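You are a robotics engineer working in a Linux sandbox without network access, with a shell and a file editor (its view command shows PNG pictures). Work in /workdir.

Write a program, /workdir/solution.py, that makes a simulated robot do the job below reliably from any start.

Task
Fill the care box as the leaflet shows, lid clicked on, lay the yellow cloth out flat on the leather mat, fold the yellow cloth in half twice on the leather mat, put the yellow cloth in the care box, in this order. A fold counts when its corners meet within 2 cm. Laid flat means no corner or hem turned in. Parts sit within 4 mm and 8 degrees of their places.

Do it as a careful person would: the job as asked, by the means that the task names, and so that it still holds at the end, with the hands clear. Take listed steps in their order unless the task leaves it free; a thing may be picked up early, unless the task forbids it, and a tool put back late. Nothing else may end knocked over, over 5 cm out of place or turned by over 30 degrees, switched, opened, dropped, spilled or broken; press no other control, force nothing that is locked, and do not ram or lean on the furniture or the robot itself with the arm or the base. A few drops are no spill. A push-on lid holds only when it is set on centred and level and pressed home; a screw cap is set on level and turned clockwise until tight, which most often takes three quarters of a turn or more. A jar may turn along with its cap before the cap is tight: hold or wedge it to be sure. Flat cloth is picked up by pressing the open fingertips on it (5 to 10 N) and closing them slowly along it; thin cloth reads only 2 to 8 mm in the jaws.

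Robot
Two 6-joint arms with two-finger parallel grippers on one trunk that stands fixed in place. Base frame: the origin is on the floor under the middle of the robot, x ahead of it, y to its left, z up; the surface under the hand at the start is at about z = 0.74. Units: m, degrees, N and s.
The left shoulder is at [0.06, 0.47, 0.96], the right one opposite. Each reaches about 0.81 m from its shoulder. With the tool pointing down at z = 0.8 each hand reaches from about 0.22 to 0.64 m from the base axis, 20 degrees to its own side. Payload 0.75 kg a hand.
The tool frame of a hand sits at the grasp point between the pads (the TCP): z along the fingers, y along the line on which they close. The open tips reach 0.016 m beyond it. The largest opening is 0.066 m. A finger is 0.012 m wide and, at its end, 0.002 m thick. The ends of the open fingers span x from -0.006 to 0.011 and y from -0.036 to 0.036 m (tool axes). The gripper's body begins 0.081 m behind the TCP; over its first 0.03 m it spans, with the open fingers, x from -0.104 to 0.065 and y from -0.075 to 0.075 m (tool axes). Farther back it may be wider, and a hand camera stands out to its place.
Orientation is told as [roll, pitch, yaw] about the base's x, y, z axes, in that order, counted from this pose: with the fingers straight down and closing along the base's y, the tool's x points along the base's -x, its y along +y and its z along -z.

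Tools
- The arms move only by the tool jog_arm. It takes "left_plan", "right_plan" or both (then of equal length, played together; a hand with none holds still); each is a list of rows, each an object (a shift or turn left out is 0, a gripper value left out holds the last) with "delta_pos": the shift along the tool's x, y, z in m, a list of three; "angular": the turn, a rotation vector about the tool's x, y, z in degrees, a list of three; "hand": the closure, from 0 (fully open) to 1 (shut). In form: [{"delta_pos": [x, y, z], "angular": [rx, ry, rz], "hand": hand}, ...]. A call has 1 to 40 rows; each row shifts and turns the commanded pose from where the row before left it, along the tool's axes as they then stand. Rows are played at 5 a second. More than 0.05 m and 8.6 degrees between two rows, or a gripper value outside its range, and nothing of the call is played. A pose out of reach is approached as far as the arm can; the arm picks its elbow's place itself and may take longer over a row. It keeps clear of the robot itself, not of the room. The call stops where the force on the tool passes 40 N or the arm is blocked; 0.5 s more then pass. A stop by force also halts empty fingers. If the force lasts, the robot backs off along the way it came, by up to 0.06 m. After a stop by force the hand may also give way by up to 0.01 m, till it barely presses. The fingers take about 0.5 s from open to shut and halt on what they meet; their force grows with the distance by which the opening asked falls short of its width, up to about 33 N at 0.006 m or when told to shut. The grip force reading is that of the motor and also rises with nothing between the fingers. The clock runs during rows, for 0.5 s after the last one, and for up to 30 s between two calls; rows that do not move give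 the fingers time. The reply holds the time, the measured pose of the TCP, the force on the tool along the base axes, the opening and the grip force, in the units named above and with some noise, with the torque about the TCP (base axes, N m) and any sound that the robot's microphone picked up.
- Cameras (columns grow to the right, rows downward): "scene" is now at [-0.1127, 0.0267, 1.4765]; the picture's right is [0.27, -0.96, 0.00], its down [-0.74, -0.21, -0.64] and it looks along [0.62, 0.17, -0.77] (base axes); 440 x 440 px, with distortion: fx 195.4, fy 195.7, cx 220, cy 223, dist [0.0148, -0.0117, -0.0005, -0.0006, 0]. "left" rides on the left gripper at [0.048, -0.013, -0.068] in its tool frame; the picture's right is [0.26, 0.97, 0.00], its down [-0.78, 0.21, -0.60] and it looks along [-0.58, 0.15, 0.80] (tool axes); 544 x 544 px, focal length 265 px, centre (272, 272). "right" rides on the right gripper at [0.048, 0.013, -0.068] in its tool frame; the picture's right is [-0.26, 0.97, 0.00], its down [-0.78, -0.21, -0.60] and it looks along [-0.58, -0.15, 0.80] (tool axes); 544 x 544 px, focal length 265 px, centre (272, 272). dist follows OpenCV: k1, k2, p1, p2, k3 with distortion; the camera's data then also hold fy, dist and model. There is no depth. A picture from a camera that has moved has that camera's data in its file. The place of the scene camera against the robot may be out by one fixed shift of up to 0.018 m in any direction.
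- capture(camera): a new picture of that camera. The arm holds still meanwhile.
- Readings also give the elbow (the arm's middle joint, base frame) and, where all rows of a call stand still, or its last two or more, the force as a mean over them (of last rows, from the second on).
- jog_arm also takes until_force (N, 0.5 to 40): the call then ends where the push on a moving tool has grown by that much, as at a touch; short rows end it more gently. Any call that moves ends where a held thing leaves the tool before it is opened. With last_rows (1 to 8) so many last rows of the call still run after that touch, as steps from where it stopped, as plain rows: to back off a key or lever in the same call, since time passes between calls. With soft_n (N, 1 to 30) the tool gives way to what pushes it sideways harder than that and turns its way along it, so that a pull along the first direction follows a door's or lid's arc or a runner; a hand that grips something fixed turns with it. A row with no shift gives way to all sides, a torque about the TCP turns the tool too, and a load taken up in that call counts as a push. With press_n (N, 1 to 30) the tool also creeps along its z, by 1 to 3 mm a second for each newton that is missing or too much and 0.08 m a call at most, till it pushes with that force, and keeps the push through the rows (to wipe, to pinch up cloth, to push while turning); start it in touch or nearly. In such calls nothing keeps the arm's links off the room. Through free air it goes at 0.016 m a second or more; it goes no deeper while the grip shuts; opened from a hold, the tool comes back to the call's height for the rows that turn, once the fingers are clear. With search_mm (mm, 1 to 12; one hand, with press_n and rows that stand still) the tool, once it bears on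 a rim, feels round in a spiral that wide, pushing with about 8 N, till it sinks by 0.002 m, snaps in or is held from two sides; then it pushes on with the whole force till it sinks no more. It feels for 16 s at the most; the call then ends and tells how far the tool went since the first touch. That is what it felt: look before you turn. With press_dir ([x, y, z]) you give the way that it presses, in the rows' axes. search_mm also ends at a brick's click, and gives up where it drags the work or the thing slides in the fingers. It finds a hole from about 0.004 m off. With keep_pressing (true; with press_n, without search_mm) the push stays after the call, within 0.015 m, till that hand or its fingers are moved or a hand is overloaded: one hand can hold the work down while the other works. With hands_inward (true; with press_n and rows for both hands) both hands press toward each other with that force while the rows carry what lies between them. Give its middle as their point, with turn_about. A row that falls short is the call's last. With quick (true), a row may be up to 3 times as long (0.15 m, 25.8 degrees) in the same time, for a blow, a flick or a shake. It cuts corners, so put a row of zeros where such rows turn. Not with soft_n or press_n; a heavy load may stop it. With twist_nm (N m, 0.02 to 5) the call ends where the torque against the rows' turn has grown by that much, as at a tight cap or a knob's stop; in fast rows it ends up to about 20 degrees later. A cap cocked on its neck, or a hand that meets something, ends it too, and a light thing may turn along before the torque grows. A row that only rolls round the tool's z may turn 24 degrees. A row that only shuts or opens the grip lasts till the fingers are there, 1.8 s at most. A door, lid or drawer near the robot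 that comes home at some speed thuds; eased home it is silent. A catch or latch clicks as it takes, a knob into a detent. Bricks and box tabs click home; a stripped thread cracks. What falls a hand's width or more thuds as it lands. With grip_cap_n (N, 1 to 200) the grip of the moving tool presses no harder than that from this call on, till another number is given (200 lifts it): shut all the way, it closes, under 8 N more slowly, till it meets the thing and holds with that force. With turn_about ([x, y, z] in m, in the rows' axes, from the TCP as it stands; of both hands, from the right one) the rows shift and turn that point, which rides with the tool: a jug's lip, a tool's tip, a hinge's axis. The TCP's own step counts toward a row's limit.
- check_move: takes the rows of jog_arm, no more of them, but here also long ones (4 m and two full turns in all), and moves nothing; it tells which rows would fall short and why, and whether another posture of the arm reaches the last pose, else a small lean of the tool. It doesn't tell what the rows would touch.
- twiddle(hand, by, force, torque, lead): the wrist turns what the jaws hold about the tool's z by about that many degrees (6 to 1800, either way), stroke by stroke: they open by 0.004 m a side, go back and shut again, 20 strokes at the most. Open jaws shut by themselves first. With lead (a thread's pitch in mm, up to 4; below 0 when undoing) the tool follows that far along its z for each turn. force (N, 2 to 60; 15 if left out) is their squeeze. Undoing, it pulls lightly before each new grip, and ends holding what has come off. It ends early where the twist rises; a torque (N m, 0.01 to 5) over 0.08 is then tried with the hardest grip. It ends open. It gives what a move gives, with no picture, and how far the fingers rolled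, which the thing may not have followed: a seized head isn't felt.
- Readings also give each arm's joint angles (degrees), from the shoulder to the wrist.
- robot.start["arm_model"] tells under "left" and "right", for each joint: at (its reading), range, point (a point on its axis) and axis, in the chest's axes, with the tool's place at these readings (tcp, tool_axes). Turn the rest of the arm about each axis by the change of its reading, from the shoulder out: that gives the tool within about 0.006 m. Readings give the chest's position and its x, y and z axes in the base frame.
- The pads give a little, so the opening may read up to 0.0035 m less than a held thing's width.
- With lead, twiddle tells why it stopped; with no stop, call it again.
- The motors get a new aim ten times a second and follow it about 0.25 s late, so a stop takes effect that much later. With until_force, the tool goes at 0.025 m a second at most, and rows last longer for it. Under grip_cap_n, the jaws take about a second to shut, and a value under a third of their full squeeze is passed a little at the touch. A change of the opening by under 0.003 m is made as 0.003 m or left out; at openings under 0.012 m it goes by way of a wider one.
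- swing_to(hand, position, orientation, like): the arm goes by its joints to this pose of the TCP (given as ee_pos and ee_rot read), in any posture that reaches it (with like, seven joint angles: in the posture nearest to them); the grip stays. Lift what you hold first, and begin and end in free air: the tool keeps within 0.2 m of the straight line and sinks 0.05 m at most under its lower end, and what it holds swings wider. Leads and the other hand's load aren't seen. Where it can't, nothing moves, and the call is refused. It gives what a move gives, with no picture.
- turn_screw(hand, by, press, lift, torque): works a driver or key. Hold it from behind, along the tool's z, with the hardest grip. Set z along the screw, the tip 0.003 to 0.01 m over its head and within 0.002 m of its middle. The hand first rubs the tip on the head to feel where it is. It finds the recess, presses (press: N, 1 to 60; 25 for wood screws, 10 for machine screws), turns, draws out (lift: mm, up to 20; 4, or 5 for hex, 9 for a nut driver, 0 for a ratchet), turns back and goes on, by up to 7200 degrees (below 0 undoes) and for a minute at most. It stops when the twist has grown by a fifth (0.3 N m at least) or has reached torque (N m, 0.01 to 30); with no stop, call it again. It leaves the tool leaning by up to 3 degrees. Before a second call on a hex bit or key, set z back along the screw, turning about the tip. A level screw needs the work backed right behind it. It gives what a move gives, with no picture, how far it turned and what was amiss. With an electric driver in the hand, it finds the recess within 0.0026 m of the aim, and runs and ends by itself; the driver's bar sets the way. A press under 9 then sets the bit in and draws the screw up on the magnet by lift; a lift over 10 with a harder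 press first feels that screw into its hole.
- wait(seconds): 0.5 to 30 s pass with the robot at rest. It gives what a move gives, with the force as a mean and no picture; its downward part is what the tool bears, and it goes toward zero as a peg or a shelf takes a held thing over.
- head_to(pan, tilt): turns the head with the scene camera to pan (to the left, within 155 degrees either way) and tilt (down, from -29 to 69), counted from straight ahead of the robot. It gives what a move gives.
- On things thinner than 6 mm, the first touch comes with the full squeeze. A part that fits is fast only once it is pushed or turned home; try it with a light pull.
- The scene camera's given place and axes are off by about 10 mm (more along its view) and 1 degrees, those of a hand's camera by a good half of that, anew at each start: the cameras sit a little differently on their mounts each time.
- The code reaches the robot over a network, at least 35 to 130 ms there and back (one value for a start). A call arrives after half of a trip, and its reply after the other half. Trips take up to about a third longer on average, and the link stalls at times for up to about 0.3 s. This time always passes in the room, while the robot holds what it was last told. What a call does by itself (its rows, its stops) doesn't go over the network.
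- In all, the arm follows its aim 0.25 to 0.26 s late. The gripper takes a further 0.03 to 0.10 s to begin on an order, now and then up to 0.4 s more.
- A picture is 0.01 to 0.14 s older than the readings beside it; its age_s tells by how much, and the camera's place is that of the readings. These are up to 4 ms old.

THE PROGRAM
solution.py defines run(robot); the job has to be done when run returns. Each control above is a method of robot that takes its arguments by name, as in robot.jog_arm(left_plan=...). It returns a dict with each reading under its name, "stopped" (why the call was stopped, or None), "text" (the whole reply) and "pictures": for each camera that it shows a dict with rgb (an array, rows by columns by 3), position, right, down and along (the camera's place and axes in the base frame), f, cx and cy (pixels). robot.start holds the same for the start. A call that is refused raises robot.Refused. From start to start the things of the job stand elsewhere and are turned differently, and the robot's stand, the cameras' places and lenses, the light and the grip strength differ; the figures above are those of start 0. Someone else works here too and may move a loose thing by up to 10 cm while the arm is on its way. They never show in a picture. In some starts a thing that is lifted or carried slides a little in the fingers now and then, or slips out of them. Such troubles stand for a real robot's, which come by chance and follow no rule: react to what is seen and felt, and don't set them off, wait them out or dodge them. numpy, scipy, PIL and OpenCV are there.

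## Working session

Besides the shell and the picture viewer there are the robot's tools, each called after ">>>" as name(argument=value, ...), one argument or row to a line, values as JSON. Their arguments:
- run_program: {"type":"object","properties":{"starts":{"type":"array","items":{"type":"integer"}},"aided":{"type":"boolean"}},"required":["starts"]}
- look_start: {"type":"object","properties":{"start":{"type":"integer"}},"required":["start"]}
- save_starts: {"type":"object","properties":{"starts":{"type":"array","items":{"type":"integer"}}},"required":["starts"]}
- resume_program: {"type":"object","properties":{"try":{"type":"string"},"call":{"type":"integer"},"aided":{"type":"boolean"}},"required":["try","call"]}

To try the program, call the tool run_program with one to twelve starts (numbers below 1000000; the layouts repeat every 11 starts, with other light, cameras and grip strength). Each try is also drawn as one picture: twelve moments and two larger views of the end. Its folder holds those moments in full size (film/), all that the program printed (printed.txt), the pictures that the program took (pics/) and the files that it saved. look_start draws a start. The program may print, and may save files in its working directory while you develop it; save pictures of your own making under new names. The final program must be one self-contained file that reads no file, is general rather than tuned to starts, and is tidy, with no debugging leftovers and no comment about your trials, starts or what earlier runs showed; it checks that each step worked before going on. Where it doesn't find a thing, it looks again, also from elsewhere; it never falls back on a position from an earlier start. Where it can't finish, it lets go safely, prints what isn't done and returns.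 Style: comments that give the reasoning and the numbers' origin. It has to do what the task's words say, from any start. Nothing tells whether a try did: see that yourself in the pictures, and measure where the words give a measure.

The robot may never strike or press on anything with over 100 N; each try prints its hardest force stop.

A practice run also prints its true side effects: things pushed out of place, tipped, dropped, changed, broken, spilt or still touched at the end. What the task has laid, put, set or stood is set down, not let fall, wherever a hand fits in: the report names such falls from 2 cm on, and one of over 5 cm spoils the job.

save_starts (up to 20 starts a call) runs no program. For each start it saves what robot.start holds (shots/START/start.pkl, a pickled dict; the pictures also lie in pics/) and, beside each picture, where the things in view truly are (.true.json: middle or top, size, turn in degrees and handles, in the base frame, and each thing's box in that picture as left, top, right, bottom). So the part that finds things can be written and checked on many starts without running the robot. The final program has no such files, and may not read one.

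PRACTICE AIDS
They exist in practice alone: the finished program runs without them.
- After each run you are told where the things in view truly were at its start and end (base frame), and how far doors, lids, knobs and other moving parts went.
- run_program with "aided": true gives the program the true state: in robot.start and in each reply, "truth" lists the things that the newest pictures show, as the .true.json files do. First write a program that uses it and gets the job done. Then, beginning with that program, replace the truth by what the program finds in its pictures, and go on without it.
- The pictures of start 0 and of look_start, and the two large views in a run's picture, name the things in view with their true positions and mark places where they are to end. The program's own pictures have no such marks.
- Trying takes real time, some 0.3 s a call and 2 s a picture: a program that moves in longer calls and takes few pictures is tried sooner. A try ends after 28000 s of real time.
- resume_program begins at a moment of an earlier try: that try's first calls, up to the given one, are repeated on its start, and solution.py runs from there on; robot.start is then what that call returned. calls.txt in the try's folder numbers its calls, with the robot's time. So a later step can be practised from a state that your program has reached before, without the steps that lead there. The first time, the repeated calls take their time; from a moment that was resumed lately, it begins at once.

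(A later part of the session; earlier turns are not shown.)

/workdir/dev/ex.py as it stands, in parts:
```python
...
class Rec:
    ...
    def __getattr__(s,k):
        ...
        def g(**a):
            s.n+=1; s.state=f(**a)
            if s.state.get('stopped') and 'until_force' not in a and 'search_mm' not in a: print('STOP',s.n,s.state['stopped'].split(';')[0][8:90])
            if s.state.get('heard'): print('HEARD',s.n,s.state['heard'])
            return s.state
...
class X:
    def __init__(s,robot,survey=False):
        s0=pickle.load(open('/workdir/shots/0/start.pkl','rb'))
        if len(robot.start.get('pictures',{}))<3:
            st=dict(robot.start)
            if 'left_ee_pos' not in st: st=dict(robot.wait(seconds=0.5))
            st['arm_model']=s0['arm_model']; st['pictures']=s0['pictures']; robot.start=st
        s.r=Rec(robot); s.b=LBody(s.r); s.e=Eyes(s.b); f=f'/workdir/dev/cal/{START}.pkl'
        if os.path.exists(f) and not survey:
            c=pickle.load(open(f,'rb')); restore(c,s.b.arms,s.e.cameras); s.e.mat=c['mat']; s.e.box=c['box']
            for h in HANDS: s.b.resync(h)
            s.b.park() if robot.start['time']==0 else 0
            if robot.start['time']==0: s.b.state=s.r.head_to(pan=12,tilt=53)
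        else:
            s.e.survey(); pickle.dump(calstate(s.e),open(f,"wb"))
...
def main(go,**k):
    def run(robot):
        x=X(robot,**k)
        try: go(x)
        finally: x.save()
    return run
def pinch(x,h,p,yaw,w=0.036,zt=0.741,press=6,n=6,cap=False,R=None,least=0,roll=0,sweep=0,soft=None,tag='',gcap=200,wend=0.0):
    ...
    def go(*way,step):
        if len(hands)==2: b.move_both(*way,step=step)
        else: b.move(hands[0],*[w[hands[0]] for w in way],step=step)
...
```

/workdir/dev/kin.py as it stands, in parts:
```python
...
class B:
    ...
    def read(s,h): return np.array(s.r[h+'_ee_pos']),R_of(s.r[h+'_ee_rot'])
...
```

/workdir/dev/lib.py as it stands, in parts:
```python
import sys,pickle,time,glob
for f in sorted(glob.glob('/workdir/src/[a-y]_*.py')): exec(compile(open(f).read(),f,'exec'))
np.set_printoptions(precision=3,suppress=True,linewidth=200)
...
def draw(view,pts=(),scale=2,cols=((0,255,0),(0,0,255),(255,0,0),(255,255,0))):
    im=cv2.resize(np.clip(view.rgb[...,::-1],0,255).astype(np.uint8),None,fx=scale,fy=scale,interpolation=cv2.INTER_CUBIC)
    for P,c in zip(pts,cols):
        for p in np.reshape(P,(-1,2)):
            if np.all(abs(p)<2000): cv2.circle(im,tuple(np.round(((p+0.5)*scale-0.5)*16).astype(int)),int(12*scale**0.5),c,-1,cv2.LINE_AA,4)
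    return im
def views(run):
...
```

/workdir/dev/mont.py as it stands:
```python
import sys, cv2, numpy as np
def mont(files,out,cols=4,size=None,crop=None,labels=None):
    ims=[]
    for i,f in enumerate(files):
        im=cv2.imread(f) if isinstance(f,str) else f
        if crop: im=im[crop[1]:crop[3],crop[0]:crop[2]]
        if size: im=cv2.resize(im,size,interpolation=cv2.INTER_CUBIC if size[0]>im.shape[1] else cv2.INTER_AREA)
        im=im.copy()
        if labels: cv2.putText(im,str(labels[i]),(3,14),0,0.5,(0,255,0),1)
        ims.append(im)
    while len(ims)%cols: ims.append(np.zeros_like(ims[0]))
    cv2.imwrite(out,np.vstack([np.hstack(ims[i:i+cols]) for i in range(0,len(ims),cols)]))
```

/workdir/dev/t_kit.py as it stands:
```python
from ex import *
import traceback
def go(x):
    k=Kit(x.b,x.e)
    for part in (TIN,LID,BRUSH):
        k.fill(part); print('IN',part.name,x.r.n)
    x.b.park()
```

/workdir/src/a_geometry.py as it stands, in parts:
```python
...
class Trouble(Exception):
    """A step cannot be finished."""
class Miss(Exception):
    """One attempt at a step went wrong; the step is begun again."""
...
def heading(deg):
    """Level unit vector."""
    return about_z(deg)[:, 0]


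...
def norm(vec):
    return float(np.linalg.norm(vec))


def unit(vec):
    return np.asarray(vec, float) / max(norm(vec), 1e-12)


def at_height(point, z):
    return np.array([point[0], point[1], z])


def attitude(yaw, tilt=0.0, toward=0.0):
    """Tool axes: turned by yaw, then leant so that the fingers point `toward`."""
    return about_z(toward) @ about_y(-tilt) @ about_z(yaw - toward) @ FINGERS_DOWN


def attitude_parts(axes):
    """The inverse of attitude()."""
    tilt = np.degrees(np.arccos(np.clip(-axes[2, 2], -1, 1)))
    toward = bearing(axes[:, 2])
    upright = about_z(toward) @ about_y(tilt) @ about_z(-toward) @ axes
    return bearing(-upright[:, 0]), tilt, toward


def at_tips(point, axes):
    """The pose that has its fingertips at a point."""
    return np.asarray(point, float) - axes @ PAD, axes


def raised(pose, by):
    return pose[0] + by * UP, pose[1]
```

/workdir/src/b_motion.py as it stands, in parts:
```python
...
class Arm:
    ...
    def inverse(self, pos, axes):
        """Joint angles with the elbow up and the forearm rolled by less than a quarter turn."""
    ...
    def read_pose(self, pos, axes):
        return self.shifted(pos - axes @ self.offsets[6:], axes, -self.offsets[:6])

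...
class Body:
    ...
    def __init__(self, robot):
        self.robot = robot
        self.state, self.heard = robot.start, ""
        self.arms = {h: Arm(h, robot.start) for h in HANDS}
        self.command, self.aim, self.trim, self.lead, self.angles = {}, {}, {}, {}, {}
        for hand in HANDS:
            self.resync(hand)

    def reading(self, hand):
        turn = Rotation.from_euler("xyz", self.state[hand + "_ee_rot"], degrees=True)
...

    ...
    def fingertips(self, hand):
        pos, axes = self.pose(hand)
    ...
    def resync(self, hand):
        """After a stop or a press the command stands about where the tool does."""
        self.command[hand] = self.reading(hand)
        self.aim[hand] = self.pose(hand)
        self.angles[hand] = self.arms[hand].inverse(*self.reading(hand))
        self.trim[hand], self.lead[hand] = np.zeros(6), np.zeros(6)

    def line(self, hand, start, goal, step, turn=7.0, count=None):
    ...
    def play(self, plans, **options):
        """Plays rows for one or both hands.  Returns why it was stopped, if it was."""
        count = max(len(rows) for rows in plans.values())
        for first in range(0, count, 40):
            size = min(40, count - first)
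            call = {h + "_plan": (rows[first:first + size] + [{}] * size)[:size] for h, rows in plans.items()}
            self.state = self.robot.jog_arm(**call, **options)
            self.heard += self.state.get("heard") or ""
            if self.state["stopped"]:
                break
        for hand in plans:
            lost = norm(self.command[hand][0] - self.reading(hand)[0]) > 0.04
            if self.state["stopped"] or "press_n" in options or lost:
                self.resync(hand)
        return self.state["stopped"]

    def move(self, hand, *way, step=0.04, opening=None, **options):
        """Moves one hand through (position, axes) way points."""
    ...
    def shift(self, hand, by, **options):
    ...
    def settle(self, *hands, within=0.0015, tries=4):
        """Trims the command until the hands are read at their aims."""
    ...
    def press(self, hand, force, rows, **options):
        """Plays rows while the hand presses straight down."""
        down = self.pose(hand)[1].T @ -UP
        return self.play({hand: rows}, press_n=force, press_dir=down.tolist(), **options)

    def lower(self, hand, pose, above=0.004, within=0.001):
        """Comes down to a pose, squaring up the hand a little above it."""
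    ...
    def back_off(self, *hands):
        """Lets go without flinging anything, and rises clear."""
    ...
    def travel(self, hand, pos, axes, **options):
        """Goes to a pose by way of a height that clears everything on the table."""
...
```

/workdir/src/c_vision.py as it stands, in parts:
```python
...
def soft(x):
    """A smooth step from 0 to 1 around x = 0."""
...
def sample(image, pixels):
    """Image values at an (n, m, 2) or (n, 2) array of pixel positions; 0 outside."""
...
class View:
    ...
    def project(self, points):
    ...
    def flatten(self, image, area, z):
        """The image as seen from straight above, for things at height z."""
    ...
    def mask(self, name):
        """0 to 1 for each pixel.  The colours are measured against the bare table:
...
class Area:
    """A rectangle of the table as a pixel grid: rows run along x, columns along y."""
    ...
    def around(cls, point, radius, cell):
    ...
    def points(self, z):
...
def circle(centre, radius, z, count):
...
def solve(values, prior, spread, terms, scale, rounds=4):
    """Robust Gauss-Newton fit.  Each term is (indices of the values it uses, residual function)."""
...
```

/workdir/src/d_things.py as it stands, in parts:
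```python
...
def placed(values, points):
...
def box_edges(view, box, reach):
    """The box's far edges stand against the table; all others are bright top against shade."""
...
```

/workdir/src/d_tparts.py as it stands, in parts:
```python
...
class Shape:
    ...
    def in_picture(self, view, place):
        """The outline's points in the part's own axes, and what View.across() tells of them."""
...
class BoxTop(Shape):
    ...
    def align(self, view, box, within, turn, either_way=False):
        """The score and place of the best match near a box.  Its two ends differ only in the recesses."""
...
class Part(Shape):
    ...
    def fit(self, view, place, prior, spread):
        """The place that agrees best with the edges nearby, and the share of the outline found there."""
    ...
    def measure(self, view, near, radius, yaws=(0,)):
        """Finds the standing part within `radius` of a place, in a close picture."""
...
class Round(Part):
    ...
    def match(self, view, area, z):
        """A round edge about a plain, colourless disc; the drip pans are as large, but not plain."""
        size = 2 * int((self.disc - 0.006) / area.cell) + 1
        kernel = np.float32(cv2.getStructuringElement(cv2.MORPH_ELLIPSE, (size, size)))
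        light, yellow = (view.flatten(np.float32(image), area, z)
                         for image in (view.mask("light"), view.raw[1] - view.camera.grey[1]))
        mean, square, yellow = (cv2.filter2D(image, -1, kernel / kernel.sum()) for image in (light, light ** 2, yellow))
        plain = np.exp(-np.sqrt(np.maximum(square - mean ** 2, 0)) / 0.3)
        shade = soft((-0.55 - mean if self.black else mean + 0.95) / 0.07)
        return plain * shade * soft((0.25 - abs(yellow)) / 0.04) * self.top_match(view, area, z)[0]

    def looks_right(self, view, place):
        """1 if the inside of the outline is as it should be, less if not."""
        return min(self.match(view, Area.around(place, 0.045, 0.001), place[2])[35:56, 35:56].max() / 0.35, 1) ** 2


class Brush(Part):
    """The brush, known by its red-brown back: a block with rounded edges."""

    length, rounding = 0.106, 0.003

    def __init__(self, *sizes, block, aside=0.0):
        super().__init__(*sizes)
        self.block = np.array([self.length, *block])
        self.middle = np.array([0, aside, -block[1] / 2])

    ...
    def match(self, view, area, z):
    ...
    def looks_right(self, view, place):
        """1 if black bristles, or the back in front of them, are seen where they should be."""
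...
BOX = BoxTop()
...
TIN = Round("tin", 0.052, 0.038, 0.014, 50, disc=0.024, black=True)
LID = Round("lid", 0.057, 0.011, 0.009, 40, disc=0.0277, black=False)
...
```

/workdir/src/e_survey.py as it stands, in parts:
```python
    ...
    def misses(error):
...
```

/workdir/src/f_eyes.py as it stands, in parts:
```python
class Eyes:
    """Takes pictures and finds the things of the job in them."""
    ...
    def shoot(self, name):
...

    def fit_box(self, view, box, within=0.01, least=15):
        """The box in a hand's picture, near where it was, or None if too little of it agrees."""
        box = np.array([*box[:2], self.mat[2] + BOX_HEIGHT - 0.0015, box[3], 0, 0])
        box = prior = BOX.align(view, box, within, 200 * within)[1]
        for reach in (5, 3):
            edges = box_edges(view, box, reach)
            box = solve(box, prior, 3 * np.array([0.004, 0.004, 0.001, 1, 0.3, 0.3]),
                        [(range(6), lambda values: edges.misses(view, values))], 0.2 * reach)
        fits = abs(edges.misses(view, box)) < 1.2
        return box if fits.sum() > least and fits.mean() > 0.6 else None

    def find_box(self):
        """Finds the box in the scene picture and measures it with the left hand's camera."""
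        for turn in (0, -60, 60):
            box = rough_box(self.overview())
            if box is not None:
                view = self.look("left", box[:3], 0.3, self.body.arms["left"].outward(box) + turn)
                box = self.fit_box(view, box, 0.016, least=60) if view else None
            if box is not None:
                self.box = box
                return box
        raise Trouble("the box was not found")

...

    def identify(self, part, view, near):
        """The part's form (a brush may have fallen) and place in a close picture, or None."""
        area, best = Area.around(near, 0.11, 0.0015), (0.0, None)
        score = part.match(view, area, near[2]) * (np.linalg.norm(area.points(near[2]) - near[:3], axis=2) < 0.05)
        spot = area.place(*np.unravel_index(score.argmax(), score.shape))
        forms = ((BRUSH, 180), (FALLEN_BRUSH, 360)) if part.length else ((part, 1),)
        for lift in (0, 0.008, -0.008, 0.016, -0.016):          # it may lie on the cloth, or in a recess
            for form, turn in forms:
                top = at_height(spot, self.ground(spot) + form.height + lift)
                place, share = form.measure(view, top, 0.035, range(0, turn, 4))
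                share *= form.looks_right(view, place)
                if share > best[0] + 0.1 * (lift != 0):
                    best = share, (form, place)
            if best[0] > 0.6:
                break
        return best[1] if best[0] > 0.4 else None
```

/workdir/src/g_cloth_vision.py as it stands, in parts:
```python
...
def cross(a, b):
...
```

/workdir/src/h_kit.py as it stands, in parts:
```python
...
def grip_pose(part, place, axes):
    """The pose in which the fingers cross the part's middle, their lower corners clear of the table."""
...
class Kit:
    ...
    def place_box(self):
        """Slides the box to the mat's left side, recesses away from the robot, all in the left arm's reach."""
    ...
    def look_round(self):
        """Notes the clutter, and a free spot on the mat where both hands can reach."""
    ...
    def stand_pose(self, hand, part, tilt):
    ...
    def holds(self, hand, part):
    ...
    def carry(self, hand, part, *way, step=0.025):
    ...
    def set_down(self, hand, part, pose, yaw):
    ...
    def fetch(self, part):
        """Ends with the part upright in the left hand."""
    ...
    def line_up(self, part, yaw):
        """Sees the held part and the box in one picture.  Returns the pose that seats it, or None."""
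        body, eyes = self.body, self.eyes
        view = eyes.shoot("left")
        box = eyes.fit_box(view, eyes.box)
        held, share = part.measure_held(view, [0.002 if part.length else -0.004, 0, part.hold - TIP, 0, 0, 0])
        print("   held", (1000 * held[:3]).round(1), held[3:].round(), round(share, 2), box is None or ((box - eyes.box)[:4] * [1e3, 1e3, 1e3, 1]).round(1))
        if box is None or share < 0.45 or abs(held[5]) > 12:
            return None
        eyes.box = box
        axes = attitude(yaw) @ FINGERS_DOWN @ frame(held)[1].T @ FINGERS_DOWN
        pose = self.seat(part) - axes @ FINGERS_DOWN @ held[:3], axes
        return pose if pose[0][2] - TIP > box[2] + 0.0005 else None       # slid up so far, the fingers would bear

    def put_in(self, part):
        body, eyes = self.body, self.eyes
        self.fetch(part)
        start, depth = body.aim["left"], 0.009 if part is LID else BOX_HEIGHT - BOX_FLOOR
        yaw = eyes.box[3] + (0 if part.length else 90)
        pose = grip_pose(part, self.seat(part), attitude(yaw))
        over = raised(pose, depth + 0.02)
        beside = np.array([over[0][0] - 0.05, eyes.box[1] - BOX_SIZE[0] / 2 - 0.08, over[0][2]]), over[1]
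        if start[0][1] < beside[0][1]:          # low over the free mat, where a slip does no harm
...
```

```bash
cd /workdir && cat > dev/t_reg.py <<'E'
"""identify() on all hover pictures, for all three parts"""
import sys; sys.path.insert(0,'/workdir/dev')
from lib import *
N={'polish tin':TIN,'polish tin lid':LID,'polish brush':BRUSH}
only=sys.argv[2] if len(sys.argv)>2 else 'tin,lid,brush'
rng=np.random.default_rng(0); E={k:[] for k in('tin','lid','brush')}
for r in sorted(glob.glob('runs/%s_start*'%sys.argv[1])):
    d,V=views(r[5:]); st=int(r.split('start')[1]); e=Eyes.__new__(Eyes); e.mat=d['cal']['mat']; e.box=np.array([0.452,e.mat[1]+0.31,e.mat[2]+0.0205,-90,0,0]); seen=set()
    for i,p in enumerate(d['pics']):
        if 'hover' not in p['tag'] or not p['truth']: continue
        v=V(i); tip=v.tool[0]+TIP*v.tool[1][:,2]
        things=[(norm((tpose_(o,d,st)-tip)[:2]),o) for o in p['truth'] if o['name'] in N or o['name']=='drip pan']
        if not things: continue
        dist,o=min(things,key=lambda x:x[0]); t=tpose_(o,d,st); key=(o['name'],p['cam'],tuple((t*100).round()))
        if dist>0.04 or key in seen: continue
        seen.add(key); part=N.get(o['name'],LID)
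        if part.name not in only: continue
        near=np.r_[t[:2]+rng.uniform(-.012,.012,2),e.ground(t)+part.height,0,0,0]
        f=e.identify(part,v,near)
        if o['name']=='drip pan': print(r[5:],i,'pan',f and 'TAKEN FOR LID'); continue
        err=None if f is None else (f[1][:3]-t)*1000
        if f is None or norm(err)>4.5 or (f[0] is FALLEN_BRUSH)!=(o['tilt']>45): print(r[5:],i,part.name,'tilt',o['tilt'],t,f and (f[0] is FALLEN_BRUSH,err.round(1)))
        else: E[part.name].append(err)
for k,a in E.items():
    if a: print(k,len(a),np.mean(a,0).round(1),np.std(a,0).round(1))
E
cat >> dev/lib.py <<'E'

def tpose_(t,d,start):
    m=d['cal']['mat']; return placed(m,at_height(t['centre'],t['foot_top_z'][1])-[0.455,0.195+0.05*(start%11==8),0.742])
E
python3 - <<'E'
f='/workdir/src/f_eyes.py'; s=open(f).read()
a=s.index('    def identify(')
s=s[:a]+'''    def identify(self, part, view, near):
        """The part's form (a brush may have fallen) and place in a close picture, or None."""
        area, best = Area.around(near, 0.11, 0.0015), (0.0, None)
        score = part.match(view, area, near[2]) * (np.linalg.norm(area.points(near[2]) - near[:3], axis=2) < 0.05)
        spot = area.place(*np.unravel_index(score.argmax(), score.shape))
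        forms = ((BRUSH, 180), (FALLEN_BRUSH, 360)) if part.length else ((part, 1),)
        ground, lifts = self.ground(spot), [0]
        if sample(view.mask("cloth"), view.project(circle(spot, 0.045, ground, 24)[0])).mean() > 0.4:
            lifts += [0.008, 0.016, 0.024]      # it may lie on the cloth,
        if ground > self.mat[2] + 0.01:
            lifts += [-0.009, -0.017, 0.018]    # in a recess, or on the tin
        for lift in lifts:
            for form, turn in forms:
                place, share = form.measure(view, at_height(spot, ground + form.height + lift), 0.035, range(0, turn, 4))
                share *= form.looks_right(view, place)
                if share > best[0] + 0.1 * (lift != 0):
                    best = share, (form, place)
            if best[0] > 0.7:
                break
        self.best=best[0]
        return best[1] if best[0] > 0.4 else None
'''
open(f,'w').write(s)
E
sed -i 's/f and .TAKEN FOR LID.)/f and "TAKEN FOR LID",round(e.best,2))/; s/else: E\[part.name\].append(err)/else: E[part.name].append([*err,100*e.best])/; s/np.std(a,0).round(1))/np.std(a,0).round(1),np.min(a,0)[3].round())/' dev/t_reg.py; time python3 dev/t_reg.py '05[2345]'
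```

```text
053_start3 49 brush tilt 0 [ 0.558 -0.061  0.774] (False, array([11.7,  1.1,  0.5]))
054_start3 40 lid tilt 0 [0.561 0.571 0.784] None
054_start3 46 tin tilt 0 [0.415 0.076 0.779] None
054_start3 47 pan None 0.18
054_start3 60 tin tilt 0 [0.416 0.075 0.779] None
054_start3 74 tin tilt 0 [0.414 0.078 0.779] None
054_start3 75 pan None 0.21
054_start3 76 pan None 0.21
055_start1 55 tin tilt 0 [0.557 0.576 0.782] None
055_start7 33 lid tilt 3 [0.67  0.115 0.753] None
055_start7 40 tin tilt 0 [0.566 0.571 0.782] None
055_start7 47 pan None 0.27
055_start7 49 tin tilt 24 [0.559 0.573 0.804] None
055_start7 57 pan TAKEN FOR LID 0.46
055_start7 76 pan None 0.26
055_start7 91 lid tilt 24 [0.564 0.575 0.807] None
055_start9 44 tin tilt 0 [0.562 0.568 0.783] None
055_start9 50 pan None 0.25
055_start9 62 pan None 0.2
055_start9 71 pan None 0.32
055_start9 74 pan None 0.32
tin 46 [ 0.7 -0.4  0.1 99.3] [1.1 0.8 1.  1.9] 91.0
lid 29 [ 0.2 -0.3 -0.2 83.1] [ 1.4  1.3  0.9 14.3] 44.0
brush 24 [-0.4 -0.9 -0.1 79.2] [1.2 1.  1.5 9.1] 67.0
real	0m35.328s
user	0m34.814s
sys	0m0.914s
```

```bash
cd /workdir && sed -i 's/lifts += \[-0.009, -0.017, 0.018\]/lifts += [-0.009, -0.017, 0.011]/' src/f_eyes.py && python3 - <<'E'
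s=open('/workdir/dev/t_reg.py').read()
s=s.replace("        if o['name']=='drip pan':","""        if part is LID and (e.best<0.72 if o['name']!='drip pan' else e.best>0.3):
            pl,sh=LID.measure(v,at_height(t,e.ground(t)+0.011),0.01); c=v.project(t).astype(int); ims.append(np.pad(draw(v,[LID.in_picture(v,pl)[1][::3]],2),((200,200),(200,200),(0,0)))[2*c[1]+40:2*c[1]+360,2*c[0]+40:2*c[0]+360]); labs.append('%s %d %.2f %.2f'%(r[5:8]+r[14:],i,sh,LID.looks_right(v,pl)))
        if o['name']=='drip pan':""").replace("rng=np","ims=[];labs=[]\nrng=np")+"mont(ims,'/workdir/dev/m.png',cols=5,size=(280,280),labels=labs)\n"
open('/workdir/dev/t_reg.py','w').write(s)
E
python3 dev/t_reg.py '05[2345]' lid | tail -1
```

```text
lid 30 [ 0.2 -0.3 -0.2 85.2] [ 1.3  1.3  1.  11.9] 44.0
```

View /workdir/dev/m.png

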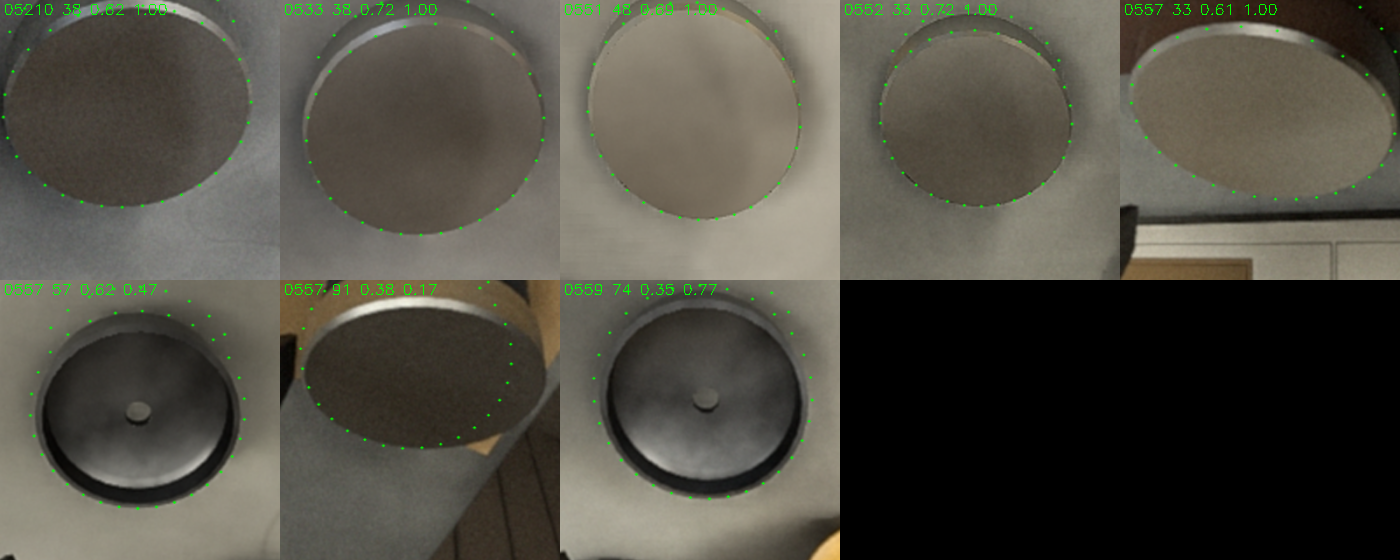

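```bash
cd /workdir && python3 - <<'E'
f='/workdir/src/d_tparts.py'; s=open(f).read()
a=s.index('    def looks_right(self, view, place):\n        """1 if the inside'); b=s.index('class Brush')
s=s[:a]+'''    def looks_right(self, view, place):
        """1 if the disc is black or not, as it should be, and as smooth as no drip pan is."""
        area = Area.around(place, self.disc, 0.001)
        inside = np.linalg.norm(area.points(place[2]) - place[:3], axis=2) < self.disc - 0.005
        light = view.flatten(cv2.GaussianBlur(view.mask("light"), (0, 0), 1.5), area, place[2])
        steepest = np.percentile(np.hypot(*np.gradient(light))[inside], 98)
        self.dbg=(steepest,np.median(light[inside]))
        return self.shade(np.median(light[inside])) * soft((0.09 - steepest) / 0.01)

    def shade(self, light):
        return soft((-0.55 - light if self.black else light + 1.1) / 0.07)


'''+s[b:]
s=s.replace('''        shade = soft((-0.55 - mean if self.black else mean + 0.95) / 0.07)
        return plain * shade * soft''','''        return plain * self.shade(mean) * soft''')
open(f,'w').write(s)
s=open('/workdir/dev/t_reg.py').read()
a=s.index("        if part is LID and (e.best"); b=s.index("        if o['name']=='drip pan':")
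s=s[:a]+"        if not part.length: part.looks_right(v,np.r_[t,0,0,0]); D.setdefault(o['name'],[]).append(part.dbg)\n"+s[b:]
s=s.replace("mont(ims,'/workdir/dev/m.png',cols=5,size=(280,280),labels=labs)","for k,a in D.items(): print(k,np.percentile(a,[0,10,50,90,100],axis=0).T)").replace('ims=[];labs=[]','D={}')
open('/workdir/dev/t_reg.py','w').write(s)
E
python3 dev/t_reg.py '05[2345]' tin,lid
```

```text
054_start3 46 tin tilt 0 [0.415 0.076 0.779] (False, array([52.5,  1.9,  1.8]))
054_start3 47 pan None 0.0
054_start3 60 tin tilt 0 [0.416 0.075 0.779] None
054_start3 74 tin tilt 0 [0.414 0.078 0.779] (False, array([52.5, -5.2,  0.8]))
054_start3 75 pan None 0.3
054_start3 76 pan None 0.0
055_start1 55 tin tilt 0 [0.557 0.576 0.782] None
055_start7 33 lid tilt 3 [0.67  0.115 0.753] (False, array([ 2.6, -2. , -4.1]))
055_start7 47 pan None 0.0
055_start7 49 tin tilt 24 [0.559 0.573 0.804] None
055_start7 57 pan None 0.0
055_start7 76 pan None 0.0
055_start7 91 lid tilt 24 [0.564 0.575 0.807] None
055_start9 44 tin tilt 0 [0.562 0.568 0.783] None
055_start9 50 pan None 0.0
055_start9 62 pan None 0.0
055_start9 71 pan None 0.0
055_start9 74 pan None 0.0
tin 47 [ 0.7 -0.4  0.2 97.8] [1.1 0.8 1.  7.3] 51.0
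lid 30 [ 0.3 -0.3 -0.3 82.6] [ 1.2  1.3  0.9 13. ] 50.0
polish tin [[ 0.019  0.021  0.032  0.046  0.699]
 [-1.513 -1.394 -1.219 -0.833  0.304]]
polish tin lid [[ 0.021  0.023  0.029  0.046  0.228]
 [-0.899 -0.506 -0.27  -0.013  0.127]]
drip pan [[ 0.411  0.424  0.453  0.502  0.55 ]
 [-0.958 -0.948 -0.882 -0.753 -0.728]]
```

```bash
cd /workdir && sed -i 's/soft((0.09 - steepest) \/ 0.01)/soft((0.2 - steepest) \/ 0.03)/' src/d_tparts.py && sed -i 's/return best\[1\] if best\[0\] > 0.4 else None/return best[1] if best[0] > (0.7 if part is TIN else 0.45) else None/' src/f_eyes.py && python3 dev/t_reg.py '05[2345]' tin,lid | grep -v "pan None 0.0" | head -12
python3 - <<'E'
f='/workdir/src/f_eyes.py'; s=open(f).read()
a=s.index('    def fit_box('); b=s.index('    def find_box(')
s=s[:a]+'''    def fit_box(self, view, box, least=15):
        """The box in a hand's picture, within some millimetres of `box`, or None if too little of it agrees."""
        box = prior = np.array([*box[:2], self.mat[2] + BOX_HEIGHT - 0.0015, box[3], 0, 0])
        for reach in (12, 6, 3):
            edges = box_edges(view, box, reach)
            box = solve(box, prior, 3 * np.array([0.004, 0.004, 0.001, 1, 0.2, 0.2]),
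                        [(range(6), lambda values: edges.misses(view, values))], 0.2 * reach)
        fits = abs(edges.misses(view, box)) < 1.2
        return box if fits.sum() > least and fits.mean() > 0.6 else None

'''+s[b:]
s=s.replace('self.fit_box(view, box, 0.016, least=60) if view else None','self.fit_box(view, BOX.align(view, box, 0.016, 3)[1], least=60) if view else None')
open(f,'w').write(s)

f='/workdir/src/b_motion.py'; s=open(f).read()
s=s.replace('''        self.command, self.aim, self.trim, self.lead, self.angles = {}, {}, {}, {}, {}
''','''        self.command, self.aim, self.trim, self.lead, self.angles, self.pressed_at = {}, {}, {}, {}, {}, {}
''')
s=s.replace('''        """After a stop or a press the command stands about where the tool does."""''','''        """After a stop the command stands where the tool does."""''')
s=s.replace('''        self.trim[hand], self.lead[hand] = np.zeros(6), np.zeros(6)
''','''        self.trim[hand], self.lead[hand], self.pressed_at[hand] = np.zeros(6), np.zeros(6), np.inf
''')
s=s.replace('''            lost = norm(self.command[hand][0] - self.reading(hand)[0]) > 0.04
            if self.state["stopped"] or "press_n" in options or lost:
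                self.resync(hand)
''','''            height = self.pose(hand)[0][2]
            sunk = (height - self.aim[hand][0][2]) * UP
            if self.state["stopped"] or norm(self.command[hand][0] - self.reading(hand)[0] + sunk) > 0.04:
                self.resync(hand)
            elif "press_n" in options or height > self.pressed_at[hand] + 0.005:
                # A press moves the command down by itself; how far past the contact shows once the hand has risen.
                self.command[hand] = self.command[hand][0] + sunk, self.command[hand][1]
                self.pressed_at[hand] = np.inf
                if "press_n" in options:
                    self.aim[hand], self.pressed_at[hand] = raised(self.aim[hand], sunk[2]), height
                    self.angles[hand] = self.arms[hand].inverse(*self.arms[hand].read_pose(*self.aim[hand])) + self.trim[hand]
''')
s=s.replace('''        down = self.pose(hand)[1].T @ -UP
''','''        down = self.reading(hand)[1].T @ -UP
''')
open(f,'w').write(s)

f='/workdir/src/h_kit.py'; s=open(f).read()
a=s.index('    def put_in(')
s=s[:a]+'''    def lower_in(self, part, seated, depth):
        """Lowers a part that is lined up.  Returns whether it went down.

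        The tin and the lid have under a millimetre of play.  Tipped, they dip one
        edge past the rim while still 0.004 off; drawn against the rim they centre
        themselves, and are then set level.
        """
        body, side = self.body, unit(at_height(seated[1][:, 1], 0))      # `side` points to the bench
        low_edge = self.seat(part) + (depth - part.height) * UP - part.width / 2 * side
        start = raised(seated, depth)

        def tipped(angle, aside, sunk):
            turn = rot(np.radians(angle) * np.cross(side, UP))
            return low_edge + turn @ (start[0] - low_edge) + aside * side - sunk * UP, turn @ start[1]

        angle, aside = (0, 0) if part.length else (7, 0.004 if part is TIN else -0.004)
        body.move("left", tipped(angle, aside, -0.003), step=0.004)
        body.settle("left", within=0.001)
        body.move("left", tipped(angle, aside, 0.005), tipped(angle, -0.7 * aside, 0.005),
                  tipped(angle / 2, -0.5 * aside, 0.006), tipped(0, -0.4 * aside, 0.007), tipped(0, 0, 0.009), step=0.002)
        note("   hook", ((body.pose("left")[0] - body.aim["left"][0]) * 1000).round(1))
        if body.pose("left")[0][2] > start[0][2] - 0.004:
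            return False
        body.move("left", raised(seated, -0.003), step=0.003)
        note("   down", ((body.pose("left")[0] - seated[0]) * 1000).round(1))
        return body.pose("left")[0][2] < seated[0][2] + 0.0045

    def put_in(self, part):
        body, eyes = self.body, self.eyes
        self.fetch(part)
        start, depth = body.aim["left"], 0.009 if part is LID else BOX_HEIGHT - BOX_FLOOR
        yaw = eyes.box[3] + (0 if part.length else 90)
        pose = grip_pose(part, self.seat(part), attitude(yaw))
        over = raised(pose, depth + 0.02)
        beside = np.array([over[0][0] - 0.05, eyes.box[1] - BOX_SIZE[0] / 2 - 0.08, over[0][2]]), over[1]
        if start[0][1] < beside[0][1]:          # low over the free mat, where a slip does no harm
            self.carry("left", part, raised(start, 0.011), (at_height(beside[0], start[0][2] + 0.011), over[1]), beside)
        else:
            self.carry("left", part, (at_height(start[0], max(start[0][2], over[0][2])), start[1]))
        body.settle("left", within=0.004)       # the load may hold it down, and it has to clear the box
        self.carry("left", part, over, raised(pose, depth + 0.009))
        for _ in range(3):
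            body.settle("left", within=0.002, tries=2)
            pose = self.line_up(part, yaw)
            if pose is None or not self.holds("left", part):
                break
            if self.lower_in(part, pose, depth):
                body.back_off("left")
                return
            self.carry("left", part, raised(pose, depth + 0.009), step=0.008)
        if self.holds("left", part):            # it sits askew in the fingers, or the box is not where it was
            goal = self.stand_pose("left", part, 0)
            self.carry("left", part, raised(body.aim["left"], 0.025))
            self.carry("left", part, (at_height(goal[0], body.aim["left"][0][2]), goal[1]))
            self.set_down("left", part, goal, attitude_parts(goal[1])[0])
        raise Miss(f"the {part.name} did not go in")

    def is_in(self, part):
        """Looks down on the part's place, from two sides if need be."""
        body, eyes = self.body, self.eyes
        for yaw in (-45, 0):
            if yaw == 0:
                eyes.find_box()
            body.travel("left", *at_tips(self.seat(part) + 0.06 * UP, attitude(eyes.box[3] + 90 + yaw)), opening=MAX_OPEN)
            view = eyes.shoot("left")
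            box = eyes.fit_box(view, eyes.box, least=30)
            if box is not None:
                eyes.box = box
                seat = self.seat(part)
                place, share = part.measure(view, seat, 0.01, (box[3],))
                place, share = part.fit(view, place, [*seat, box[3], 0, 0], (0.01, 0.01, 0.005, 5, 2, 2))
                note("   check", part.name, (1000 * (place[:3] - seat)).round(1), place[3:].round(1), round(share, 2), round(part.looks_right(view, place), 2))
                if share * part.looks_right(view, place) > 0.45 and norm(place[:3] - seat) < 0.0045:
                    return True
        return False

    def press_lid(self):
        """Presses the lid's middle with the shut fingertips."""
        body = self.body
        pose = at_tips(self.seat(LID) - 0.002 * heading(0), attitude(0))     # the hand gives way outwards
        body.travel("left", *raised(pose, 0.025), opening=0.0)
        body.lower("left", raised(pose, 0.004), above=0.006)
        for force in (15, 28):
            if "snap" not in body.heard:
                body.press("left", force, [{}] * 8)
        body.shift("left", 0.06 * UP, step=0.02)
        body.back_off("left")

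    def fill(self, part):
        """Puts one part in and checks it; whatever goes wrong, it is looked for and taken afresh."""
        for _ in range(6):
            try:
                self.place_box()
                self.look_round()
                self.body.heard = ""
                self.put_in(part)
                if part is LID and "snap" not in self.body.heard:
                    self.press_lid()
                if self.is_in(part) and (part is not LID or "snap" in self.body.heard):
                    return
                if "snap" in self.body.heard and part is LID:
                    break                       # taking the lid again would pull the tin out with it
                self.last_seen[part.name] = np.array([*self.seat(part), self.eyes.box[3], 0, 0])
            except Miss as miss:
                print(f"{miss}; trying again")
                self.body.back_off(*HANDS)
        raise Trouble(f"the {part.name} is not in its place")
'''
s=s.replace('print("   held"','note("   held"')
s=s.replace('''        if box is None or share < 0.45 or abs(held[5]) > 12:
            return None
        eyes.box = box
''','''        if share < 0.45 or abs(held[5]) > 12 or (box is None and not part.length):
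            return None
        if not part.length:                     # the brush hides its slot, but has room to spare in it
            eyes.box = box
''')
open(f,'w').write(s)
s=open('/workdir/dev/lib.py').read()
s=s.replace("for f in sorted(glob","""import builtins
REC=[None]
def note(*a):
    with open('notes.txt','a') as f: builtins.print(REC[0].n if REC[0] else '',*a,file=f)
for f in sorted(glob""",1)
open('/workdir/dev/lib.py','w').write(s)
s=open('/workdir/dev/ex.py').read()
s=s.replace("s.r=Rec(robot);","s.r=REC[0]=Rec(robot); lib.print=note;").replace("print('STOP'","note('STOP'").replace("print('HEARD'","note('HEARD'")
s=s.replace("""        try: go(x)
        finally""","""        try: go(x)
        except Exception as e: note(traceback.format_exc()); print(repr(e))
        finally""")
open('/workdir/dev/ex.py','w').write(s)
s=open('/workdir/dev/t_kit.py').read().replace("print('IN',part.name,x.r.n)","note('IN',part.name)"); open('/workdir/dev/t_kit.py','w').write(s)
E
```

```text
054_start3 46 tin tilt 0 [0.415 0.076 0.779] None
054_start3 60 tin tilt 0 [0.416 0.075 0.779] None
054_start3 74 tin tilt 0 [0.414 0.078 0.779] None
054_start3 75 pan None 0.3
055_start1 55 tin tilt 0 [0.557 0.576 0.782] None
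055_start7 33 lid tilt 3 [0.67  0.115 0.753] (False, array([ 2.6, -2. , -4.1]))
055_start7 40 tin tilt 0 [0.566 0.571 0.782] None
055_start7 49 tin tilt 24 [0.559 0.573 0.804] None
055_start7 91 lid tilt 24 [0.564 0.575 0.807] None
055_start9 44 tin tilt 0 [0.562 0.568 0.783] None
tin 46 [ 0.7 -0.4  0.1 98.8] [1.1 0.8 1.  1.9] 91.0
lid 30 [ 0.3 -0.3 -0.3 82.5] [ 1.2  1.3  0.9 13. ] 50.0
```

>>> run_program(
  starts=[7,8,9,1],
  aided=true,
)

```text
start 7: the program ran to its end; ended at 286 s after 241 calls; force stops 0; side effects: none; picture: runs/056_start7/film.png
truly, at the start (base frame, m): care box middle [0.454, 0.416, 0.753], turned 59.0 degrees; polish tin middle [0.493, -0.046, 0.759], turned -85.0 degrees; polish brush middle [0.628, -0.075, 0.757], turned -74.0 degrees; polish tin lid middle [0.661, 0.113, 0.747], turned 31.0 degrees; yellow cloth middle [0.389, -0.132, 0.758], its own corners [[0.358, -0.022, 0.741], [0.364, -0.124, 0.741], [0.49, -0.229, 0.741], [0.319, -0.151, 0.741]], 24% lying open; leather mat top [0.455, 0.195, 0.742], turned -90.0 degrees; care box top [0.486, 0.397, 0.747], turned 59.0 degrees; drip pan middle [0.315, -0.26, 0.745], turned -90.0 degrees; drip pan middle [0.41, -0.26, 0.745], turned -90.0 degrees; drip pan middle [0.315, -0.355, 0.745], turned -90.0 degrees; drip pan middle [0.41, -0.355, 0.745], turned -90.0 degrees; drip pan middle [0.5, -0.307, 0.745], turned -90.0 degrees
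truly, at the end (base frame, m): care box middle [0.442, 0.502, 0.751], turned -90.0 degrees; polish tin middle [0.547, 0.569, 0.764], turned -6.0 degrees; polish brush middle [0.628, -0.075, 0.757], turned -74.0 degrees; polish tin lid middle [0.547, 0.569, 0.78], turned 53.0 degrees; yellow cloth middle [0.389, -0.132, 0.758], its own corners [[0.358, -0.022, 0.741], [0.364, -0.124, 0.741], [0.49, -0.229, 0.741], [0.319, -0.151, 0.741]], 24% lying open; leather mat top [0.455, 0.195, 0.742], turned -90.0 degrees; care box top [0.405, 0.502, 0.745], turned -90.0 degrees; flat offcut middle [0.265, 0.752, 0.888], turned -173.0 degrees; drip pan middle [0.315, -0.355, 0.745], turned -90.0 degrees; drip pan middle [0.41, -0.355, 0.745], turned -90.0 degrees; long candle arm middle [0.31, -0.595, 0.769], turned -90.0 degrees; drip pan middle [0.315, -0.26, 0.745], turned -90.0 degrees; drip pan middle [0.41, -0.26, 0.745], turned -90.0 degrees; drip pan middle [0.5, -0.307, 0.745], turned -90.0 degrees; candlestick foot middle [0.49, -0.595, 0.819], turned -90.0 degrees; short candle arm middle [0.585, -0.32, 0.767], turned -90.0 degrees
Trouble('the lid is not in its place')

start 8: the program ran to its end; ended at 264 s after 222 calls; force stops 0; side effects: none; picture: runs/056_start8/film.png
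truly, at the start (base frame, m): care box middle [0.537, 0.444, 0.753], turned -9.0 degrees; polish tin middle [0.483, -0.009, 0.759], turned 81.0 degrees; polish brush middle [0.625, 0.081, 0.759], turned 124.0 degrees; polish tin lid middle [0.615, -0.061, 0.745], turned -85.0 degrees; yellow cloth middle [0.389, -0.082, 0.758], its own corners [[0.358, 0.028, 0.741], [0.364, -0.074, 0.741], [0.49, -0.179, 0.741], [0.319, -0.101, 0.741]], 24% lying open; leather mat top [0.455, 0.245, 0.742], turned -90.0 degrees; care box top [0.531, 0.408, 0.747], turned -9.0 degrees; drip pan middle [0.315, -0.21, 0.745], turned -90.0 degrees; drip pan middle [0.41, -0.21, 0.745], turned -90.0 degrees; care kit leaflet middle [0.805, 0.309, 0.873], turned -87.0 degrees; drip pan middle [0.315, -0.305, 0.745], turned -90.0 degrees; drip pan middle [0.41, -0.305, 0.745], turned -90.0 degrees
truly, at the end (base frame, m): care box middle [0.459, 0.554, 0.751], turned -90.0 degrees; polish tin middle [0.564, 0.62, 0.764], turned 129.0 degrees; polish brush middle [0.625, 0.081, 0.759], turned 124.0 degrees; polish tin lid middle [0.564, 0.62, 0.78], turned -15.0 degrees; yellow cloth middle [0.389, -0.082, 0.758], its own corners [[0.358, 0.028, 0.741], [0.364, -0.074, 0.741], [0.49, -0.179, 0.741], [0.319, -0.101, 0.741]], 24% lying open; leather mat top [0.455, 0.245, 0.742], turned -90.0 degrees; care box top [0.422, 0.554, 0.745], turned -90.0 degrees; long candle arm middle [0.31, -0.545, 0.769], turned -90.0 degrees; flat offcut middle [0.265, 0.802, 0.888], turned -173.0 degrees; drip pan middle [0.315, -0.305, 0.745], turned -90.0 degrees; drip pan middle [0.41, -0.305, 0.745], turned -90.0 degrees; candlestick foot middle [0.49, -0.545, 0.819], turned -90.0 degrees; care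 kit leaflet middle [0.805, 0.309, 0.873], turned -87.0 degrees; drip pan middle [0.315, -0.21, 0.745], turned -90.0 degrees; drip pan middle [0.41, -0.21, 0.745], turned -90.0 degrees; drip pan middle [0.5, -0.257, 0.745], turned -90.0 degrees
Trouble('the lid is not in its place')

start 9: the program ran to its end; ended at 393 s after 317 calls; force stops 0; side effects: none; picture: runs/056_start9/film.png
truly, at the start (base frame, m): care box middle [0.414, 0.419, 0.753], turned 177.0 degrees; polish tin middle [0.59, -0.036, 0.759], turned -91.0 degrees; polish brush middle [0.645, -0.203, 0.757], turned -90.0 degrees; polish tin lid middle [0.522, -0.143, 0.745], turned 49.0 degrees; yellow cloth middle [0.389, -0.132, 0.758], its own corners [[0.358, -0.022, 0.741], [0.364, -0.124, 0.741], [0.49, -0.229, 0.741], [0.319, -0.151, 0.741]], 24% lying open; leather mat top [0.455, 0.195, 0.742], turned -90.0 degrees; care box top [0.416, 0.456, 0.746], turned 177.0 degrees; long candle arm middle [0.31, -0.595, 0.769], turned -90.0 degrees; candlestick foot middle [0.49, -0.595, 0.819], turned -90.0 degrees; care kit leaflet middle [0.771, 0.144, 0.873], turned -89.0 degrees; drip pan middle [0.41, -0.355, 0.745], turned -90.0 degrees; drip pan middle [0.315, -0.355, 0.745], turned -90.0 degrees
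truly, at the end (base frame, m): care box middle [0.448, 0.504, 0.751], turned -90.0 degrees; polish tin middle [0.553, 0.571, 0.764], turned -26.0 degrees; polish brush middle [0.554, 0.462, 0.762], turned -90.0 degrees; polish tin lid middle [0.553, 0.571, 0.78], turned 120.0 degrees; yellow cloth middle [0.389, -0.132, 0.758], its own corners [[0.358, -0.022, 0.741], [0.364, -0.124, 0.741], [0.49, -0.229, 0.741], [0.319, -0.151, 0.741]], 24% lying open; leather mat top [0.455, 0.195, 0.742], turned -90.0 degrees; care box top [0.411, 0.504, 0.745], turned -90.0 degrees; flat offcut middle [0.265, 0.752, 0.888], turned -173.0 degrees; drip pan middle [0.315, -0.355, 0.745], turned -90.0 degrees; drip pan middle [0.41, -0.355, 0.745], turned -90.0 degrees; long candle arm middle [0.31, -0.595, 0.769], turned -90.0 degrees; drip pan middle [0.315, -0.26, 0.745], turned -90.0 degrees; drip pan middle [0.41, -0.26, 0.745], turned -90.0 degrees; drip pan middle [0.5, -0.307, 0.745], turned -90.0 degrees; candlestick foot middle [0.49, -0.595, 0.819], turned -90.0 degrees; large forged hook middle [0.07, 0.73, 0.883], turned -172.0 degrees

start 1: the program ran to its end; ended at 327 s after 270 calls; force stops 0; side effects: none; picture: runs/056_start1/film.png
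truly, at the start (base frame, m): care box middle [0.425, 0.459, 0.752], turned 81.0 degrees; polish tin middle [0.517, -0.023, 0.759], turned -69.0 degrees; polish brush middle [0.651, -0.134, 0.757], turned 77.0 degrees; polish tin lid middle [0.557, -0.11, 0.745], turned 173.0 degrees; yellow cloth middle [0.389, -0.132, 0.758], its own corners [[0.358, -0.022, 0.741], [0.364, -0.124, 0.741], [0.49, -0.229, 0.741], [0.319, -0.151, 0.741]], 24% lying open; leather mat top [0.455, 0.195, 0.742], turned -90.0 degrees; care box top [0.461, 0.453, 0.746], turned 81.0 degrees; drip pan middle [0.315, -0.26, 0.745], turned -90.0 degrees; drip pan middle [0.41, -0.26, 0.745], turned -90.0 degrees; drip pan middle [0.315, -0.355, 0.745], turned -90.0 degrees; drip pan middle [0.5, -0.307, 0.745], turned -90.0 degrees; drip pan middle [0.41, -0.355, 0.745], turned -90.0 degrees; short candle arm middle [0.585, -0.32, 0.767], turned -90.0 degrees
truly, at the end (base frame, m): care box middle [0.46, 0.505, 0.751], turned -91.0 degrees; polish tin middle [0.566, 0.57, 0.764], turned -9.0 degrees; polish brush middle [0.565, 0.461, 0.762], turned 89.0 degrees; polish tin lid middle [0.566, 0.57, 0.78], turned -117.0 degrees; yellow cloth middle [0.389, -0.132, 0.758], its own corners [[0.358, -0.022, 0.741], [0.364, -0.124, 0.741], [0.49, -0.229, 0.741], [0.319, -0.151, 0.741]], 24% lying open; leather mat top [0.455, 0.195, 0.742], turned -90.0 degrees; care box top [0.423, 0.505, 0.745], turned -91.0 degrees; flat offcut middle [0.265, 0.752, 0.888], turned -173.0 degrees; drip pan middle [0.315, -0.355, 0.745], turned -90.0 degrees; drip pan middle [0.41, -0.355, 0.745], turned -90.0 degrees; long candle arm middle [0.31, -0.595, 0.769], turned -90.0 degrees; drip pan middle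 [0.315, -0.26, 0.745], turned -90.0 degrees; drip pan middle [0.41, -0.26, 0.745], turned -90.0 degrees; drip pan middle [0.5, -0.307, 0.745], turned -90.0 degrees; candlestick foot middle [0.49, -0.595, 0.819], turned -90.0 degrees; large forged hook middle [0.07, 0.73, 0.883], turned -172.0 degrees
```

```bash
cd /workdir && for r in runs/056_*; do echo $r; cut -c1-110 $r/notes.txt | head -40; done
```

```text
runs/056_start1
119    held [-3.2 -0.1 -1.6] [ 0.  1. -0.] 0.64 [ 0.1  0.3  0.3 -0.1]
122    hook [-0.8 -0.8  2.4]
123    down [1.  0.6 1.4]
129    check tin [-0.2  0.5  1. ] [270.6   0.1  -0.1] 1.0 0.99
129 IN tin
175    held [-2.4  0.3 -6.7] [0. 0. 1.] 0.91 [ 0.2  0.3  0.4 -0. ]
179    hook [-0.3 -0.2  2.1]
180    down [0.6 0.1 1. ]
191 HEARD 191 snap
197    check lid [ 1.2  0.3 -2.2] [270.6   0.5  -1.3] 0.99 1.0
197 IN lid
249    held [  5.2  -0.3 -10.6] [0. 0. 1.] 0.64 [-0.2  0.   0.4  0.1]
252    hook [2.6 1.5 4.5]
253    down [ 5.9  1.6 12.3]
258    held [ 4.3 -0.3 -5.4] [ 0. -0.  2.] 0.85 [ 0.3 -1.   0.7  0. ]
262    hook [-0.3 -0.   0.4]
263    down [1.  0.  3.3]
269    check brush [1.  0.3 0.3] [270.8   0.9   2.2] 0.93 1.0
269 IN brush
runs/056_start7
122 STOP 122 in row 14 (left hand): the held thing left the tool
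122 the tin slipped; trying again
154    held [-3.7  0.1  0. ] [ 0. -1. -1.] 0.89 [ 0.1  0.2 -1.3 -0.1]
157    hook [-0.5 -1.2 -0.6]
158    down [ 1.1 -0.5  1. ]
164    check tin [ 1.  -0.2 -0.7] [270.3  -0.1  -0.1] 1.0 1.0
164 IN tin
215    held [-3.6  0.9 -7.8] [-0. -1. -1.] 0.69 [-0.4  0.1 -1.4 -0. ]
218    hook [-0.3  0.3  0.8]
219    down [-0.1  0.3  0.6]
227 HEARD 227 snap
233    check lid [-0.4  0.7  1.8] [268.8   0.5  -0.8] 0.44 1.0
241    check lid [-3.7 -1.6 13.5] [268.6   2.2   3.2] 0.32 1.0
241 Traceback (most recent call last):
  File "/workdir/dev/ex.py", line 64, in run
    try: go(x)
         ~~^^^
  File "/workdir/dev/t_kit.py", line 6, in go
    k.fill(part); note('IN',part.name)
    ~~~~~~^^^^^^
  File "/workdir/src/h_kit.py", line 386, in fill
    raise Trouble(f"the {part.name} is not in its place")
lib.Trouble: the lid is not in its place

runs/056_start8
125    held [-3.9 -0.4  0.5] [ 0. -1.  0.] 0.83 [ 0.1  1.2 -0.8 -0.2]
131    hook [ 0.5 -0.9  2. ]
132    down [ 2.3 -0.4  3.1]
138    check tin [0.8 0.4 0.3] [270.3  -0.3  -0. ] 1.0 1.0
138 IN tin
193    held [ -2.4   0.7 -13.9] [-0. -0. -1.] 0.85 [-0.   0.9 -0.8 -0.2]
196    hook [-0.6  0.2  2. ]
197    down [0.9 0.1 1.4]
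208 HEARD 208 snap
214    check lid [-3.2  2.4 11.8] [280.    0.1   2.8] 0.6 1.0
222    check lid [-2.  -1.2  4. ] [270.1   5.2  -5.6] 0.67 1.0
222 Traceback (most recent call last):
  File "/workdir/dev/ex.py", line 64, in run
    try: go(x)
         ~~^^^
  File "/workdir/dev/t_kit.py", line 6, in go
    k.fill(part); note('IN',part.name)
    ~~~~~~^^^^^^
  File "/workdir/src/h_kit.py", line 386, in fill
    raise Trouble(f"the {part.name} is not in its place")
lib.Trouble: the lid is not in its place

runs/056_start9
130    held [-6.3 -0.1 -0.7] [ 0. -1. -1.] 0.92 [-0.2 -1.   0.6  1. ]
133    hook [ 3.6  3.4 13.2]
137    held [-6.4 -0.1 -5.5] [ 0. -1. -1.] 0.91 [ 0.8  1.8 -1.4 -1. ]
141    hook [ 0.3 -0.2  2.9]
142    down [2.4 0.3 2.4]
148    check tin [0.7 0.2 1.2] [270.3   0.2   0.5] 1.0 1.0
148 IN tin
228    held [-4.6  0.4 -6.6] [ 0. -0.  0.] 0.88 [ 0.1  0.9 -0.5 -0.1]
231    hook [-1.3  0.6  1.7]
232    down [-0.8  0.4  1. ]
243 HEARD 243 snap
249    check lid [0.3 0.9 2. ] [268.5   0.9  -0.9] 0.55 1.0
249 IN lid
303    held [ 2.8  0.1 -2.2] [ 1. -0.  1.] 0.8 [ 0.3  0.6  0.4 -0. ]
309    hook [0.2 0.9 2. ]
310    down [1.1 1.  1.4]
316    check brush [0.9 0.2 0.4] [270.4   0.7   3.5] 0.93 1.0
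316 IN brush
```

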